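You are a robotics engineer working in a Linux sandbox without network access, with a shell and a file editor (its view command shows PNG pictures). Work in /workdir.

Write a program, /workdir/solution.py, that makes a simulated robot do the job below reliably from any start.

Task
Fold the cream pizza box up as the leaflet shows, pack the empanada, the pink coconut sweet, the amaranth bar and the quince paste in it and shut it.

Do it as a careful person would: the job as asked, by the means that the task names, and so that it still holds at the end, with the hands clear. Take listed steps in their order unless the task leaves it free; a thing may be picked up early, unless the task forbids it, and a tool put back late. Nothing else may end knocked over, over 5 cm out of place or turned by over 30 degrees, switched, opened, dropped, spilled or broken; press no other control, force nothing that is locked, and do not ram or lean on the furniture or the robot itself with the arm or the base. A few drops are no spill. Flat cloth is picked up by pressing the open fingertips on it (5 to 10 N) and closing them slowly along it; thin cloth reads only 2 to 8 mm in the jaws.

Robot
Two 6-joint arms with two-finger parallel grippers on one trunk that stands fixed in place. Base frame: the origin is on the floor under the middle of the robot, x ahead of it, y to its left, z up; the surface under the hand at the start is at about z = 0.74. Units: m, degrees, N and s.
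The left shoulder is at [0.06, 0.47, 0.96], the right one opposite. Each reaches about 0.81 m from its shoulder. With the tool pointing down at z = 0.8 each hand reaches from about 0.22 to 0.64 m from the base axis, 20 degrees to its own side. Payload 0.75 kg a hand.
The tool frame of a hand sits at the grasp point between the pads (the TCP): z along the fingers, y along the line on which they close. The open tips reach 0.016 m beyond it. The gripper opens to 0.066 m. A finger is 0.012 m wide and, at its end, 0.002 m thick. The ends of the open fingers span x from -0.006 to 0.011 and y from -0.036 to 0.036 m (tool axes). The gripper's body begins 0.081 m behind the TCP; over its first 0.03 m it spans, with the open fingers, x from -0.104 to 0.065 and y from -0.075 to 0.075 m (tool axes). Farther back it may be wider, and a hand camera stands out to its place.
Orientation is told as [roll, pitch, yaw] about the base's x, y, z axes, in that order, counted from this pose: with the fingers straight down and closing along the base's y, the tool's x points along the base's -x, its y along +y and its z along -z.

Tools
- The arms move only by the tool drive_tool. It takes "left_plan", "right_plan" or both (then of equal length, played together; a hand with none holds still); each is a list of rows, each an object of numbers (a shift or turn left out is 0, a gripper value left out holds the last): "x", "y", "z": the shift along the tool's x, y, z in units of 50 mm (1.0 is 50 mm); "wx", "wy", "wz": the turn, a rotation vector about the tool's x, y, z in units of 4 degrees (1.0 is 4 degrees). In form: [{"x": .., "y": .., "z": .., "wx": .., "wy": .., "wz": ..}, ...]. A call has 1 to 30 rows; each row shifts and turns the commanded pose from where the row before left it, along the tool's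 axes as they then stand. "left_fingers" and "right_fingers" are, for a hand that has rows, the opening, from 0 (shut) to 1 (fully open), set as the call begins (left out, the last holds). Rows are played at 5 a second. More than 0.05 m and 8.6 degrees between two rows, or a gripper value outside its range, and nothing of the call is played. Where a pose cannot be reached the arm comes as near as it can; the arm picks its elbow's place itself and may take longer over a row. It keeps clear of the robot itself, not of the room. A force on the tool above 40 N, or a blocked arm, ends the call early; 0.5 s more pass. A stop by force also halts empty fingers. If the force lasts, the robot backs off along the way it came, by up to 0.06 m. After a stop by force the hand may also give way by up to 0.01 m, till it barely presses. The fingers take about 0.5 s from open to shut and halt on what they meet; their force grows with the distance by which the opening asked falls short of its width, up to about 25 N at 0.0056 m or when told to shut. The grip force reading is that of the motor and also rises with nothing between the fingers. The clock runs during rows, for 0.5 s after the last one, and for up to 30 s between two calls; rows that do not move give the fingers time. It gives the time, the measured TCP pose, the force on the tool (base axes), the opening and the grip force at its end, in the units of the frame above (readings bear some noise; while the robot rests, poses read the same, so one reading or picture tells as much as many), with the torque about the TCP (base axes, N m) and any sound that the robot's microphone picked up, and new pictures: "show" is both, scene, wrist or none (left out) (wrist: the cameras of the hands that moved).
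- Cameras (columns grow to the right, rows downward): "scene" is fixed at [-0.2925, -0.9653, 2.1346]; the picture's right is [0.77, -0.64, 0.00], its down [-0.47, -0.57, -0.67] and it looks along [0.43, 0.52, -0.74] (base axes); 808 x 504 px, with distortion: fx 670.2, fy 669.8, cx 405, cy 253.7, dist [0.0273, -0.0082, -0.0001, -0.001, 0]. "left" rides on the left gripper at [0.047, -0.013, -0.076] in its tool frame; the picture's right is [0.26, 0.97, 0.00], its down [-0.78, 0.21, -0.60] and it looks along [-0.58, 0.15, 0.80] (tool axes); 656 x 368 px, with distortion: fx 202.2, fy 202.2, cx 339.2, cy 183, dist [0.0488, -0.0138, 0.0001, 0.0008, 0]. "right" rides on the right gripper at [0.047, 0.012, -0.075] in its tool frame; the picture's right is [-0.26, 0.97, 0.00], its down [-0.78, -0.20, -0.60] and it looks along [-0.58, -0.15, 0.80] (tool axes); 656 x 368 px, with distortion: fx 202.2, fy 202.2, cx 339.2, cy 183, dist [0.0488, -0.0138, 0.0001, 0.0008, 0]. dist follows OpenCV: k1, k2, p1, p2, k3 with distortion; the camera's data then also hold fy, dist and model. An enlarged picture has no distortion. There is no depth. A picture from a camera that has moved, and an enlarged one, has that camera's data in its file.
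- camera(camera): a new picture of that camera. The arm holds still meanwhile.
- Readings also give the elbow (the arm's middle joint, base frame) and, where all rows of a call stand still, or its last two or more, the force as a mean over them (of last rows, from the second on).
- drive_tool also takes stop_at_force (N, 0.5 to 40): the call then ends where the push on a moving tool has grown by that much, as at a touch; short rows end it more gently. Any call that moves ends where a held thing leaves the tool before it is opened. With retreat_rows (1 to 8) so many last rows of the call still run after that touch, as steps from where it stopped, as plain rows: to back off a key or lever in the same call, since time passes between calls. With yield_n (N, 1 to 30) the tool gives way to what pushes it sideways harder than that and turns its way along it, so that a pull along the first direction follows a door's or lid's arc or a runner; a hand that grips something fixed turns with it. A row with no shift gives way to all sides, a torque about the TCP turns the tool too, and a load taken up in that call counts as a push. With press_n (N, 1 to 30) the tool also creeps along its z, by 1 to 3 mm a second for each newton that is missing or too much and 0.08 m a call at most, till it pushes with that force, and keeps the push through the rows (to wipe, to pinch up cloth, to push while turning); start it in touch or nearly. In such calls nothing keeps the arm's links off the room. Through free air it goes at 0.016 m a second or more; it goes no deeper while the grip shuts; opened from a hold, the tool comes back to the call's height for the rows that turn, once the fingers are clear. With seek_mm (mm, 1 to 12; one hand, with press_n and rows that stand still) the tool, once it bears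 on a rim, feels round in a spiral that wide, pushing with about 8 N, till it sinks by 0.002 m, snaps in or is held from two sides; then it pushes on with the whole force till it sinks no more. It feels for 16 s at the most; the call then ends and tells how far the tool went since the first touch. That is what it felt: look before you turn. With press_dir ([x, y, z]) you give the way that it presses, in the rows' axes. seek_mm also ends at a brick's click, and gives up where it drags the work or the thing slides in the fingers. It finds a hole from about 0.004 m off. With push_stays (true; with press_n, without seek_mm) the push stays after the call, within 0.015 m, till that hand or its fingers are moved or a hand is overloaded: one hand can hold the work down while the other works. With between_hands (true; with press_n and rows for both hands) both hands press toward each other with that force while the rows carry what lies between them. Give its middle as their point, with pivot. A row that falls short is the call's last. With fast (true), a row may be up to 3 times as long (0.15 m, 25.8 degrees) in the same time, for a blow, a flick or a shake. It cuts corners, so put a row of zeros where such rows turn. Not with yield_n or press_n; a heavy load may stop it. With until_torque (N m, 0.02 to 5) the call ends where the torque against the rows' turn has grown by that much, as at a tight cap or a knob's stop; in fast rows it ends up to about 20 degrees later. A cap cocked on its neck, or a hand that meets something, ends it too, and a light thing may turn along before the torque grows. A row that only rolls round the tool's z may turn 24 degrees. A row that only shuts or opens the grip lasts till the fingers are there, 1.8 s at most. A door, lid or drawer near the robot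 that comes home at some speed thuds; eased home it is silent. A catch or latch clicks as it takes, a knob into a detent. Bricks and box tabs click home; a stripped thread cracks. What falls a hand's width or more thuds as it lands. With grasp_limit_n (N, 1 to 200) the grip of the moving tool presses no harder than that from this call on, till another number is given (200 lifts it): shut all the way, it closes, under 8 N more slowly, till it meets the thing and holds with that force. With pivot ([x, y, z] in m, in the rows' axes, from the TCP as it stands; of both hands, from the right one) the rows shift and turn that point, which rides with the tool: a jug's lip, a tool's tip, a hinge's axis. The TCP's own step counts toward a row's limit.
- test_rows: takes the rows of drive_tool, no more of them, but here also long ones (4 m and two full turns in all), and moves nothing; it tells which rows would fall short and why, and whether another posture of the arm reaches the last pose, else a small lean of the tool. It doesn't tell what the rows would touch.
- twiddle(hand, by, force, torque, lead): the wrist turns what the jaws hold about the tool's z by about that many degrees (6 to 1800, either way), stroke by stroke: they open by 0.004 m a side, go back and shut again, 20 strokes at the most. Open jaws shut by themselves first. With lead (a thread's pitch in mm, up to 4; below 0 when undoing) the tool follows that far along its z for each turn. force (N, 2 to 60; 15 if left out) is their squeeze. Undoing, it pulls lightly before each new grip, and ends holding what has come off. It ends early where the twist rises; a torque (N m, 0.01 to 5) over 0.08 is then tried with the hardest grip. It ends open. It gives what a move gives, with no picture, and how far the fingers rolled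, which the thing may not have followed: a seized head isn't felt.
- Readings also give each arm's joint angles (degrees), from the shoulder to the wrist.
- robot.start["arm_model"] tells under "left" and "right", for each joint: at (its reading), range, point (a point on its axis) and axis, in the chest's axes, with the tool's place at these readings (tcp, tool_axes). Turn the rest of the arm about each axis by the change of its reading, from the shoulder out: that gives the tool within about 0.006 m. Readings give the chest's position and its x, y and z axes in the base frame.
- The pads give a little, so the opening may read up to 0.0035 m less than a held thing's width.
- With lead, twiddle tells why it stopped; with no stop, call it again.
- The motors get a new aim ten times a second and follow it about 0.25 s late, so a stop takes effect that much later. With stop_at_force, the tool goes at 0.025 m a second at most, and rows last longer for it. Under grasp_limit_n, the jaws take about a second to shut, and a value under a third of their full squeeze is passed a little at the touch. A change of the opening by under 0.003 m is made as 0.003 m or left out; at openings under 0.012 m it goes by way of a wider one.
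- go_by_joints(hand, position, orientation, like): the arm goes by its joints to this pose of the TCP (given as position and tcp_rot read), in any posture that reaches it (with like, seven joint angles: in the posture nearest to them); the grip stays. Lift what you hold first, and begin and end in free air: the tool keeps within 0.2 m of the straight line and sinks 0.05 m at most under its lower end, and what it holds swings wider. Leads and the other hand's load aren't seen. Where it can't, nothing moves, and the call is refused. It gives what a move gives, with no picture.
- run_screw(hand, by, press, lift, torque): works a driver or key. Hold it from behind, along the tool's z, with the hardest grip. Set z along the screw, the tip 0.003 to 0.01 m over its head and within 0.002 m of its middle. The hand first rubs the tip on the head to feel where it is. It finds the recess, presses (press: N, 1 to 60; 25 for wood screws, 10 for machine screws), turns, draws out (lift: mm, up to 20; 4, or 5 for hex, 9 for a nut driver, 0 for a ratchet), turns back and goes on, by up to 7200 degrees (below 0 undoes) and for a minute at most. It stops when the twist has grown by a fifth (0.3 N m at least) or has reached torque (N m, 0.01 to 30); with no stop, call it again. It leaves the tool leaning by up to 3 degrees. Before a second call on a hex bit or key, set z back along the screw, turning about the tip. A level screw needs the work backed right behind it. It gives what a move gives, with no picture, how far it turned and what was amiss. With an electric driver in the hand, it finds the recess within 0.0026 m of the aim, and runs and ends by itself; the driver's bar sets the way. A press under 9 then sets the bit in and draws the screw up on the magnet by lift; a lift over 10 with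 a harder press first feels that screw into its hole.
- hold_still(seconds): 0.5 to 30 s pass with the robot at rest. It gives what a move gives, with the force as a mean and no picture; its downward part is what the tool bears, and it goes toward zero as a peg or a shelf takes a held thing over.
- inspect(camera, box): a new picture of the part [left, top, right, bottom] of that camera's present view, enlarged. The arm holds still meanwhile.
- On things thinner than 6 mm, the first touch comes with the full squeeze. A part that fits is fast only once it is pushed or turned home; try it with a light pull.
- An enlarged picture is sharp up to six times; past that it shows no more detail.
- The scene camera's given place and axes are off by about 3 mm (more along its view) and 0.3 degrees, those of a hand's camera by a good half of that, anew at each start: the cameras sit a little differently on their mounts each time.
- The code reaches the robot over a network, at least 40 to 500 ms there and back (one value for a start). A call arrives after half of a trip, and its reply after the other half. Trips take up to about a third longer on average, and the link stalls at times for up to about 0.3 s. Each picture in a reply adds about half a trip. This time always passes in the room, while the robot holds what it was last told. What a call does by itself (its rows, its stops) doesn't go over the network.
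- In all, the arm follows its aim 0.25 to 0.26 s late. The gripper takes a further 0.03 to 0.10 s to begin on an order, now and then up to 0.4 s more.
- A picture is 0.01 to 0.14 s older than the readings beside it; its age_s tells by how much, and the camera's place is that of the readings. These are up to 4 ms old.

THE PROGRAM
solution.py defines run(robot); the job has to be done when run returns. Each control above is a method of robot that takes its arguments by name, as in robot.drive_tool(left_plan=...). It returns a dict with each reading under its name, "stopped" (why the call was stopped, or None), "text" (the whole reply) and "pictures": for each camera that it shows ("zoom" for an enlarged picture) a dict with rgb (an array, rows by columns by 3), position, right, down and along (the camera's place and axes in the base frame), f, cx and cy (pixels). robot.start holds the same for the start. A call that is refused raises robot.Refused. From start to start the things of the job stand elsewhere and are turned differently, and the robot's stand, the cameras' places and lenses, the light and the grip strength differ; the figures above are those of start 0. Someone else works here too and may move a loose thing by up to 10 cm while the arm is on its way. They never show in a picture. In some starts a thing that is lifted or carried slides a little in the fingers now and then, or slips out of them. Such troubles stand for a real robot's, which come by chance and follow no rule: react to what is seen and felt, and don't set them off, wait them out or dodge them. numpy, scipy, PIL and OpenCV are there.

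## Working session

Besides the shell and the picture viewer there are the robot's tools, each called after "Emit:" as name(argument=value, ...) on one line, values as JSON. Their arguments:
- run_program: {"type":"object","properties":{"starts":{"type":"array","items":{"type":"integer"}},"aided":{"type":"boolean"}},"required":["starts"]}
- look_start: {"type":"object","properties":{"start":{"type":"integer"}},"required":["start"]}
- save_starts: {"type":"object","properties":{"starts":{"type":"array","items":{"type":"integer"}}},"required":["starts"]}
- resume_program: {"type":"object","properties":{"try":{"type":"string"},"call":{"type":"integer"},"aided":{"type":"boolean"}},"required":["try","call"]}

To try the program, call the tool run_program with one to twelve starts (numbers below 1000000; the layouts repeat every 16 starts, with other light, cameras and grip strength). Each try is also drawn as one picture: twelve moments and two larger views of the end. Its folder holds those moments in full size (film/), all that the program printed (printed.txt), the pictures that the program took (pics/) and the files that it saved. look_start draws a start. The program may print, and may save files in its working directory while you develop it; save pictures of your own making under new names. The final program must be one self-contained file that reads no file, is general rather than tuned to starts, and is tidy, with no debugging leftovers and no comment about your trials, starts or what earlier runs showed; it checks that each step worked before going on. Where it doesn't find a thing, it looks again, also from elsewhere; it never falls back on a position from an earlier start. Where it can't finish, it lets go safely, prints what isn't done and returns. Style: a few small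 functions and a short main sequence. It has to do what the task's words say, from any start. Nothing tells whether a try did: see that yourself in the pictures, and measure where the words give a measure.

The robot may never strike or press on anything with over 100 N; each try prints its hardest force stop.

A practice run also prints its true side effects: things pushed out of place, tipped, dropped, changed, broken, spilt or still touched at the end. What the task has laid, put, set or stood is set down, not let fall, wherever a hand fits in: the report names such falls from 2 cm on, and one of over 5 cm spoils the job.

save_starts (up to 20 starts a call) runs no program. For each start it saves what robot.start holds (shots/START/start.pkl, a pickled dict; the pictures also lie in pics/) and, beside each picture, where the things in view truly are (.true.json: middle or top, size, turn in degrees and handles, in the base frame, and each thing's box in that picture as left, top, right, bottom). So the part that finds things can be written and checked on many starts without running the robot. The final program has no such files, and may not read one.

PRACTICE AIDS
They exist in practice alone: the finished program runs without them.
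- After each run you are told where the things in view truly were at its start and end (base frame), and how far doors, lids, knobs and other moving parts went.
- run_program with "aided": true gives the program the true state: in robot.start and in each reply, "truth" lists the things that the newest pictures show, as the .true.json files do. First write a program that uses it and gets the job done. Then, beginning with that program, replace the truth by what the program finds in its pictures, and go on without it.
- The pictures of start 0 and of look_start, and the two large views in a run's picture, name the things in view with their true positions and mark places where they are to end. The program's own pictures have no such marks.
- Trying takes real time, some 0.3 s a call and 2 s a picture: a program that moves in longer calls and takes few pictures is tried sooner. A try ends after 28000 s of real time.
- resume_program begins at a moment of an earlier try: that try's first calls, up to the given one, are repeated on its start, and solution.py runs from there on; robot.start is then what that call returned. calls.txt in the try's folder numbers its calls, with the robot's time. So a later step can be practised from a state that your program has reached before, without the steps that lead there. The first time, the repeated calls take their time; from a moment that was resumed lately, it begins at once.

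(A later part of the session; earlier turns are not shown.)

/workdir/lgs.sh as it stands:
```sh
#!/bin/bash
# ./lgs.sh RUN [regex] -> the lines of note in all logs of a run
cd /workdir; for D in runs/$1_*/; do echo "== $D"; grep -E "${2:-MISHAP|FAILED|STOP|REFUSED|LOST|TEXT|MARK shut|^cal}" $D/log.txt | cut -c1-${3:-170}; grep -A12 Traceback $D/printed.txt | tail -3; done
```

```bash
cd /workdir; ls; wc -l src/*.py; du -sh /workdir
```

```text
__pycache__
at.sh
b.sh
dev
dry.py
ed.py
ev.py
fv.py
fv2.py
geo.py
lg.sh
lgs.sh
mk.sh
mont.py
ov.py
pics
rect.py
runs
shots
solution.py
src
start0
tmp
tr.sh
vt.py
xc.sh
  102 src/1_base.py
  191 src/2_arm.py
   59 src/3_view.py
  269 src/4_box.py
  154 src/5_look.py
  437 src/6_fold.py
  260 src/7_food.py
  187 src/8_main.py
  159 src/dev.py
   20 src/x_crimp.py
   38 src/x_crowd.py
   22 src/x_drag.py
   27 src/x_hold.py
    6 src/x_iw.py
   13 src/x_lid.py
   11 src/x_seat.py
    1 src/x_stop.py
 1956 total
12G	/workdir
```

```bash
cd /workdir; cp tmp/solution_092.py solution.py; ./lgs.sh 100 'MISHAP|FAILED|STOP.*force|REFUSED' 200
```

```text
== runs/100_start256/
MISHAP the left hand cannot reach there joints:164<move:241<lift_lid:1128<bend:1484<open_lid:1573 FW89 WT88 IW91 LF72 SL89 FL90 BL90 WL94 SR89 FR90 BR89 WR98
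MISHAP the left hand cannot reach there joints:164<move:241<lift_lid:1128<bend:1484<open_lid:1573 FW89 WT88 IW91 LF72 SL89 FL90 BL90 WL94 SR89 FR90 BR89 WR98
MISHAP the left hand cannot reach there joints:164<move:241<lift_lid:1128<bend:1484<open_lid:1573 FW89 WT88 IW91 LF72 SL89 FL90 BL90 WL94 SR89 FR90 BR89 WR98
MISHAP the left hand cannot reach there joints:164<move:241<lift_lid:1128<bend:1484<open_lid:1573 FW89 WT88 IW91 LF72 SL89 FL90 BL90 WL94 SR89 FR90 BR89 WR98
FAILED open_lid
== runs/100_start257/
== runs/100_start258/
MISHAP the left wing does not stay folded bend:1485<fold_lid_panels:1558 FW89 WT89 IW90 LF11 SL90 FL90 BL90 SR90 FR90 BR89 WR15
MISHAP the left wing does not stay folded bend:1485<fold_lid_panels:1558 FW89 WT89 IW90 LF11 SL90 FL90 BL90 WL5 SR90 FR90 BR89 WR15
MISHAP the box does not slide to its working place bring:887<fold_lid_panels:1554 FW89 WT89 IW90 LF11 SL90 FL90 BL90 WL5 SR90 FR90 BR89 WR15
MISHAP the box does not slide to its working place bring:887<open_lid:1570 FW89 WT89 IW90 LF60 SL89 FL90 BL90 WL92 SR90 FR90 BR89 WR95
MISHAP the box does not slide to its working place bring:887<open_lid:1570 FW89 WT89 IW90 LF60 SL89 FL90 BL90 WL92 SR90 FR90 BR89 WR95
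FAILED open_lid
== runs/100_start259/
== runs/100_start260/
  STOP crimp:WL stopped in row 4 (left hand): the force on the tool passed its limit a
MISHAP the left hand was stopped play:264<move:252<crimp:920<bend:1484<fold_lid_panels:1558 FW89 WT85 IW94 LF12 SL89 FL90 BL90 SR89 FR90 BR90 WR12
== runs/100_start261/
== runs/100_start262/
== runs/100_start263/
== runs/100_start264/
== runs/100_start265/
== runs/100_start266/
== runs/100_start269/
```

```bash
cd /workdir; cat src/1_base.py src/2_arm.py src/3_view.py
```

```text
"""Fold the pizza box as its leaflet shows, pack the four sweets in it and shut it.

Lengths are in mm and angles in degrees. A place on the box is (u, v, z): u across it, v from the
front wall toward the lid, z up from the table. The hand cameras first calibrate the arms on the flat
blank and then follow the box and its creases with a model of its panels.
"""
import re
from collections import namedtuple
from contextlib import suppress
from copy import deepcopy
from itertools import product

import cv2
import numpy as np
from scipy.optimize import least_squares
from scipy.spatial.transform import Rotation

X, Y, Z = np.eye(3)
DOWN = np.diag([-1.0, 1.0, -1.0])
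TIP = np.array([3.0, 0.0, 16.0])
TABLE = 740.0


class Mishap(Exception):
    """A step did not work out."""


def require(condition, otherwise):
    if not condition:
        raise Mishap(otherwise)


# ---------------------------------------------------------------- poses

def pose(p=(0, 0, 0), R=np.eye(3)):
    T = np.eye(4)
    T[:3, :3], T[:3, 3] = R, p
    return T


def turn(axis, angle=1.0):
    return cv2.Rodrigues(np.radians(np.asarray(axis, float) * angle))[0]


def about(point, axis, angle):
    R = turn(axis, angle)
    return pose(point - R @ point, R)


def rotation(R):
    return np.degrees(Rotation.from_matrix(R).as_rotvec())


def twist(x):
    return pose(x[:3], turn(x[3:6]))


def untwist(T):
    return np.r_[T[:3, 3], rotation(T[:3, :3])]


def inv(T):
    return pose(-T[:3, :3].T @ T[:3, 3], T[:3, :3].T)


def apply(T, points):
    return np.asarray(points) @ T[:3, :3].T + T[:3, 3]


def blend(A, B, share):
    return A @ twist(share * untwist(inv(A) @ B))


def gap(A, B):
    """Distance and angle between two poses."""
    return np.linalg.norm(untwist(inv(A) @ B).reshape(2, 3), axis=1)


def up(T, height):
    return pose([0, 0, height]) @ T


def on_table(x, y, yaw=0.0):
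    return pose([x, y, TABLE], turn(Z, yaw))


def heading(T):
    return np.degrees(np.arctan2(T[1, 0], T[0, 0]))


def cs(angle):
    return np.array([np.cos(np.radians(angle)), np.sin(np.radians(angle))])


def bearing(d):
    return np.degrees(np.arctan2(d[1], d[0]))


def unit(v):
    return v / np.maximum(np.linalg.norm(v, axis=-1, keepdims=True), 1e-9)


# ---------------------------------------------------------------- arms

class Arm:
    """One arm, with its calibration. Poses are where the tool truly is, not where it is read."""

    FRICTION = np.array([0.14, 0.47, 0.47, 0.14, 0.24, 0.15])
    FRICTION_PER_NM = np.array([0, 0.085, 0, 0, 0, 0])
    SAG = np.array([0, -0.1, -0.1, 0, 0, 0])
    SAG_PER_NM = np.array([0, -0.17, -0.05, -0.3, -0.1, 0])
    GIVE_PER_NM = np.array([0.6, 0.23, 0.25, 1.5, 1.0, 1.5])

    def __init__(self, robot, hand):
        self.robot, self.hand, self.other = robot, hand, None
        self.side = 1 if hand == 'left' else -1
        model, chest = robot.start['arm_model'][hand], np.array(robot.start['chest position'])
        self.used = [i for i, (low, high) in enumerate(model['range']) if high > low]
        self.q0, self.axes = np.array(model['at'])[self.used], unit(np.array(model['axis'])[self.used])
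        self.low, self.high = np.array(model['range'])[self.used].T
        self.pivots = 1000 * (np.array(model['point'])[self.used] + chest)
        self.tool = pose(1000 * (model['tcp'] + chest), Rotation.from_matrix(np.array(model['tool_axes']).T).as_matrix())
        self.offsets, self.base, self.mount, self.calibrated = np.zeros(6), np.eye(4), np.eye(4), False
        self.gains = np.ones(3)
        self.read(robot.start)
        self.aim, self.sent, self.holding, self.way, self.heard = self.q, None, False, np.zeros(6), ''

    def chain(self, q):
        """The tool's pose, and each joint's place and axis."""
        T, pivots, axes = np.eye(4), [], []
        for pivot, axis, angle in zip(self.pivots, self.axes, q - self.q0):
            pivots.append(apply(T, pivot))
            axes.append(T[:3, :3] @ axis)
            T = T @ about(pivot, axis, angle)
        return T @ self.tool, np.array(pivots), np.array(axes)

    def fk(self, q):
        return self.chain(q)[0]

    def jacobian(self, q):
        T, pivots, axes = self.chain(q)
        return T, np.vstack([np.cross(axes, T[:3, 3] - pivots).T / 1000, axes.T])

    def ik(self, goal, q):
        for _ in range(40):
            T, J = self.jacobian(q)
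            error = np.r_[(goal[:3, 3] - T[:3, 3]) / 1000, np.radians(rotation(goal[:3, :3] @ T[:3, :3].T))]
            if np.abs(error).max() < 1e-6:
                break
            step = np.degrees(np.linalg.solve(J.T @ J + 1e-6 * np.eye(6), J.T @ error))
            q = np.clip(q + step * min(1, 17 / np.abs(step).max()), self.low, self.high)
        return q

    def true(self, q):
        return self.base @ self.fk(q + self.offsets)

    def joints(self, T, near=None):
        """Joint readings for a pose, by default in the usual elbow-up posture."""
        if near is None:
            toward = bearing(T[:2, 3] - self.pivots[1, :2])
            spin = (self.side * (heading(-T) - toward) + 180) % 360 - 180
            near = np.array([-self.side * toward, 30, 70, 0, 80, spin])
        q = self.ik(inv(self.base) @ T, near + self.offsets) - self.offsets
        require(gap(self.true(q), T)[0] < 1, f'the {self.hand} hand cannot reach there')
        return q

    @property
    def T(self):
        return self.true(self.q)

    @property
    def goal(self):
        return self.true(self.aim)

    def tip(self, finger):
        """Where the tip of the finger on the tool's +y (1) or -y (-1) side is."""
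        return apply(self.T, TIP + [0, finger * self.width / 2, 0])

    def read(self, reply):
        get = lambda name: np.array(reply[f'{self.hand}_{name}'])
        T = pose(1000 * get('position'), Rotation.from_euler('xyz', get('tcp_rot'), degrees=True).as_matrix() @ DOWN)
        self.q = self.ik(T, get('joint angles')[self.used])
        self.width, self.grip = 1000 * float(get('grip_width')), float(get('grasp_force'))
        self.force = np.linalg.norm(get('ft_force'))

    def call(self, control, **arguments):
        """Use one of the robot's controls; tell why it was stopped, if it was. A stop resets both hands' commands."""
        try:
            reply = getattr(self.robot, control)(**arguments)
        except self.robot.Refused as refusal:
            self.sent = None
            raise Mishap(f'a move of the {self.hand} hand was refused') from refusal
        self.read(reply)
        self.other.read(reply)
        self.heard += ' '.join(re.findall('heard.*', reply['text']))
        stopped = reply['stopped'] or ''.join(re.findall('out of reach', reply['text']))
        if stopped:
            self.sent = self.other.sent = None
        return stopped

    def send(self, T):
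        """Set the commanded pose outright."""
        like = np.zeros(7)
        like[self.used] = self.ik(T, self.q)
        angles = Rotation.from_matrix(T[:3, :3] @ DOWN).as_euler('xyz', degrees=True)
        self.sent = None
        for _ in range(4):
            if not self.call('go_by_joints', hand=self.hand, position=(T[:3, 3] / 1000).tolist(),
                             orientation=angles.tolist(), like=like.tolist()):
                self.sent = T
                return
        raise Mishap(f'the {self.hand} hand is blocked')

    def torques(self, q):
        """What the arm's own weight asks of each joint, in N m."""
        T, pivots, axes = self.chain(q)
        centres = np.vstack([(pivots[1:5] + pivots[2:]) / 2, apply(T, [-15, 0, -110])])
        weights = np.outer([0.8, 0.4, 0.4, 0.2, 0.7], -9.81 * Z)
        return np.array([np.cross(centres - pivots[j], weights)[max(j - 1, 0):].sum(0) @ axes[j] for j in range(6)]) / 1000

    def lead(self, q, push):
        """The command that brings the soft joints to q, pushing with a force there."""
        self.way = np.clip(self.way + (q - self.aim) / 0.06, -1, 1)
        self.aim, torques = q, self.torques(q)
        ahead = self.way * (self.FRICTION + self.FRICTION_PER_NM * np.abs(torques))
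        if push is not None:
            J = self.jacobian(q)[1]
            upward = np.linalg.lstsq(J.T, ahead / self.GIVE_PER_NM, rcond=None)[0][2]
            ahead = ahead + self.GIVE_PER_NM * (J[:3].T @ (push - 0.6 * upward * Z))
        return self.fk(q + ahead + self.SAG + self.SAG_PER_NM * torques)

    def move(self, path, step=25, rate=6, grip=None, limit=None, push=None, rest=0):
        """Pass through the poses in rows of at most step mm and rate degrees, then rest for some rows."""
        if self.sent is None:
            self.aim, self.way = self.q, np.zeros(6)
            self.send(self.lead(self.q, None))
        last, aim, joints = self.goal, self.aim, []
        for goal in path if isinstance(path, list) else [path]:
            count = max(1, int(np.ceil((gap(last, goal) / [step, rate]).max() - 1e-6)))
            for i in range(count):
                aim = self.joints(blend(last, goal, (i + 1) / count), aim)
                joints.append(aim)
            last = goal
        commands = [self.sent]
        for q in joints:
            start, T = commands[-1], self.lead(q, push)
            count = int(np.ceil(max(1, *gap(start, T) / [48, 8.3])))
            commands += [blend(start, T, (i + 1) / count) for i in range(count)]
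        options = {} if grip is None else {f'{self.hand}_fingers': float(np.clip(grip / 66, 0, 1))}
        if limit is not None:
            options['grasp_limit_n'] = limit
        self.play(commands[1:] + commands[-1:] * rest, options)
        if self.other.sent is self.other.holding and self.other.force < 5:
            self.sent = self.other.sent = None
            raise Mishap(f'the {self.other.hand} hand has lost its hold')

    def play(self, commands, options):
        while commands:
            batch = commands[:30]
            steps = [untwist(inv(A) @ B) / [50, 50, 50, 4, 4, 4] for A, B in zip([self.sent] + batch, batch)]
            rows = [dict(zip(('x', 'y', 'z', 'wx', 'wy', 'wz'), step.tolist())) for step in steps]
            others = self.other.sent
            stopped = self.call('drive_tool', **{f'{self.hand}_plan': rows}, **options)
            require(not stopped or 'left the tool' in stopped, f'the {self.hand} hand was stopped')
            self.sent = batch[-1]
            if stopped:
                row = re.search(r'row (\d+)', stopped)
                batch = batch[:max(int(row[1]), 1)] if row else batch
                if others is not None:
                    self.other.send(others)
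                self.send(batch[-1])
            commands = commands[len(batch):]

    def travel(self, T, height=120, **options):
        """Rise till the tool is that high over the table, cross over and come down to T."""
        if gap(self.T, self.goal)[0] > 12:
            self.sent, self.aim = None, self.q
        start, end = (up(P, max(TABLE + height - P[2, 3], 0)) for P in (self.goal, T))
        first = self.joints(start, self.aim)
        last = self.joints(end)
        if start[2, 3] > self.goal[2, 3] + 1 and options:
            self.move(start)
        count = int(np.ceil(max(np.abs(last - first).max() / 10, 1)))
        self.move([self.true(q) for q in np.linspace(first, last, count + 1)] + [T], step=30, rate=7, **options)

    def wait(self, seconds):
        require(not self.call('hold_still', seconds=seconds), 'a hand is pressing too hard')

    def view(self):
        picture = self.robot.camera(camera=self.hand)['pictures'][self.hand]
        return View(picture, self.gains, self.T @ inv(self.fk(self.q)), self.mount)


# ---------------------------------------------------------------- pictures

WOOD = np.array([1.0, 0.77, 0.585])


def white_balance(views):
    """Gains that give the wooden table its standard colour, from pictures of it with the blank on it."""
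    ground, colours = np.stack(np.meshgrid(np.arange(290, 590, 4.0), np.arange(-140, 400, 4.0), [TABLE]), -1)[:, :, 0], []
    for view in views:
        pixels = view.project(ground)
        colour, ahead = view.sample(view.raw, pixels), apply(inv(view.T), ground)[..., 2] > 25
        colours.append(colour[ahead & (view.sample(view.clear, pixels) > 0.99) & (colour.max(-1) < 245) & (colour[..., 0] > 50)])
    colours = np.vstack(colours)
    require(len(colours) > 1000, 'the table is not seen')
    colours /= colours[:, :1]
    blue, split = colours[:, 2], np.median(colours[:, 2])
    for _ in range(8):
        split = (np.median(blue[blue < split]) + np.median(blue[blue >= split])) / 2
    return WOOD / np.median(colours[blue < split], axis=0)


class View:
    """A picture, with its camera's corrected pose and a measure of how much each pixel looks like card."""

    def __init__(self, picture, gains, correction=np.eye(4), mount=np.eye(4)):
        axes = Rotation.from_matrix(np.array([picture[k] for k in ('right', 'down', 'along')]).T).as_matrix()
        self.read = pose(1000 * np.array(picture['position']), axes)
        self.T = correction @ self.read @ mount
        self.focal = np.array([picture['f'], picture.get('fy', picture['f'])])
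        self.centre = np.array([picture['cx'], picture['cy']])
        self.distortion = picture.get('dist', np.zeros(5))
        self.raw = cv2.GaussianBlur(picture['rgb'].astype(np.float32), (0, 0), 0.6)
        self.balance(gains)

    def balance(self, gains):
        self.rgb = (self.raw * gains).astype(np.float32)
        red, blue = self.rgb[..., 0], self.rgb[..., 2]
        self.card = blue - 0.5 * red
        self.light = cv2.GaussianBlur(red, (0, 0), 4) + 20
        robot = (red < np.where(blue > 0.72 * red, 0.42, 0.3) * np.percentile(red, 95)).astype(np.uint8)
        robot = cv2.morphologyEx(robot, cv2.MORPH_OPEN, np.ones((5, 5)))
        self.clear = 1 - cv2.dilate(robot, np.ones((7, 7))).astype(np.float32)

    def project(self, points):
        local = apply(inv(self.T), points)
        x, y = np.moveaxis(local[..., :2] / np.maximum(local[..., 2:], 1), -1, 0)
        k1, k2, p1, p2 = self.distortion[:4]
        r = np.minimum(x * x + y * y, 4.5)
        scale = 1 + k1 * r + k2 * r * r
        x, y = x * scale + 2 * p1 * x * y + p2 * (r + 2 * x * x), y * scale + 2 * p2 * x * y + p1 * (r + 2 * y * y)
        return np.stack([x, y], -1) * self.focal + self.centre

    @staticmethod
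    def sample(image, pixels):
        flat = np.clip(pixels, -9, 9999).reshape(-1, pixels.shape[-2], 2).astype(np.float32)
        values = cv2.remap(image, flat, None, cv2.INTER_LINEAR) if len(flat) else np.zeros(0)
        return values.reshape(pixels.shape[:-1] + image.shape[2:])
```

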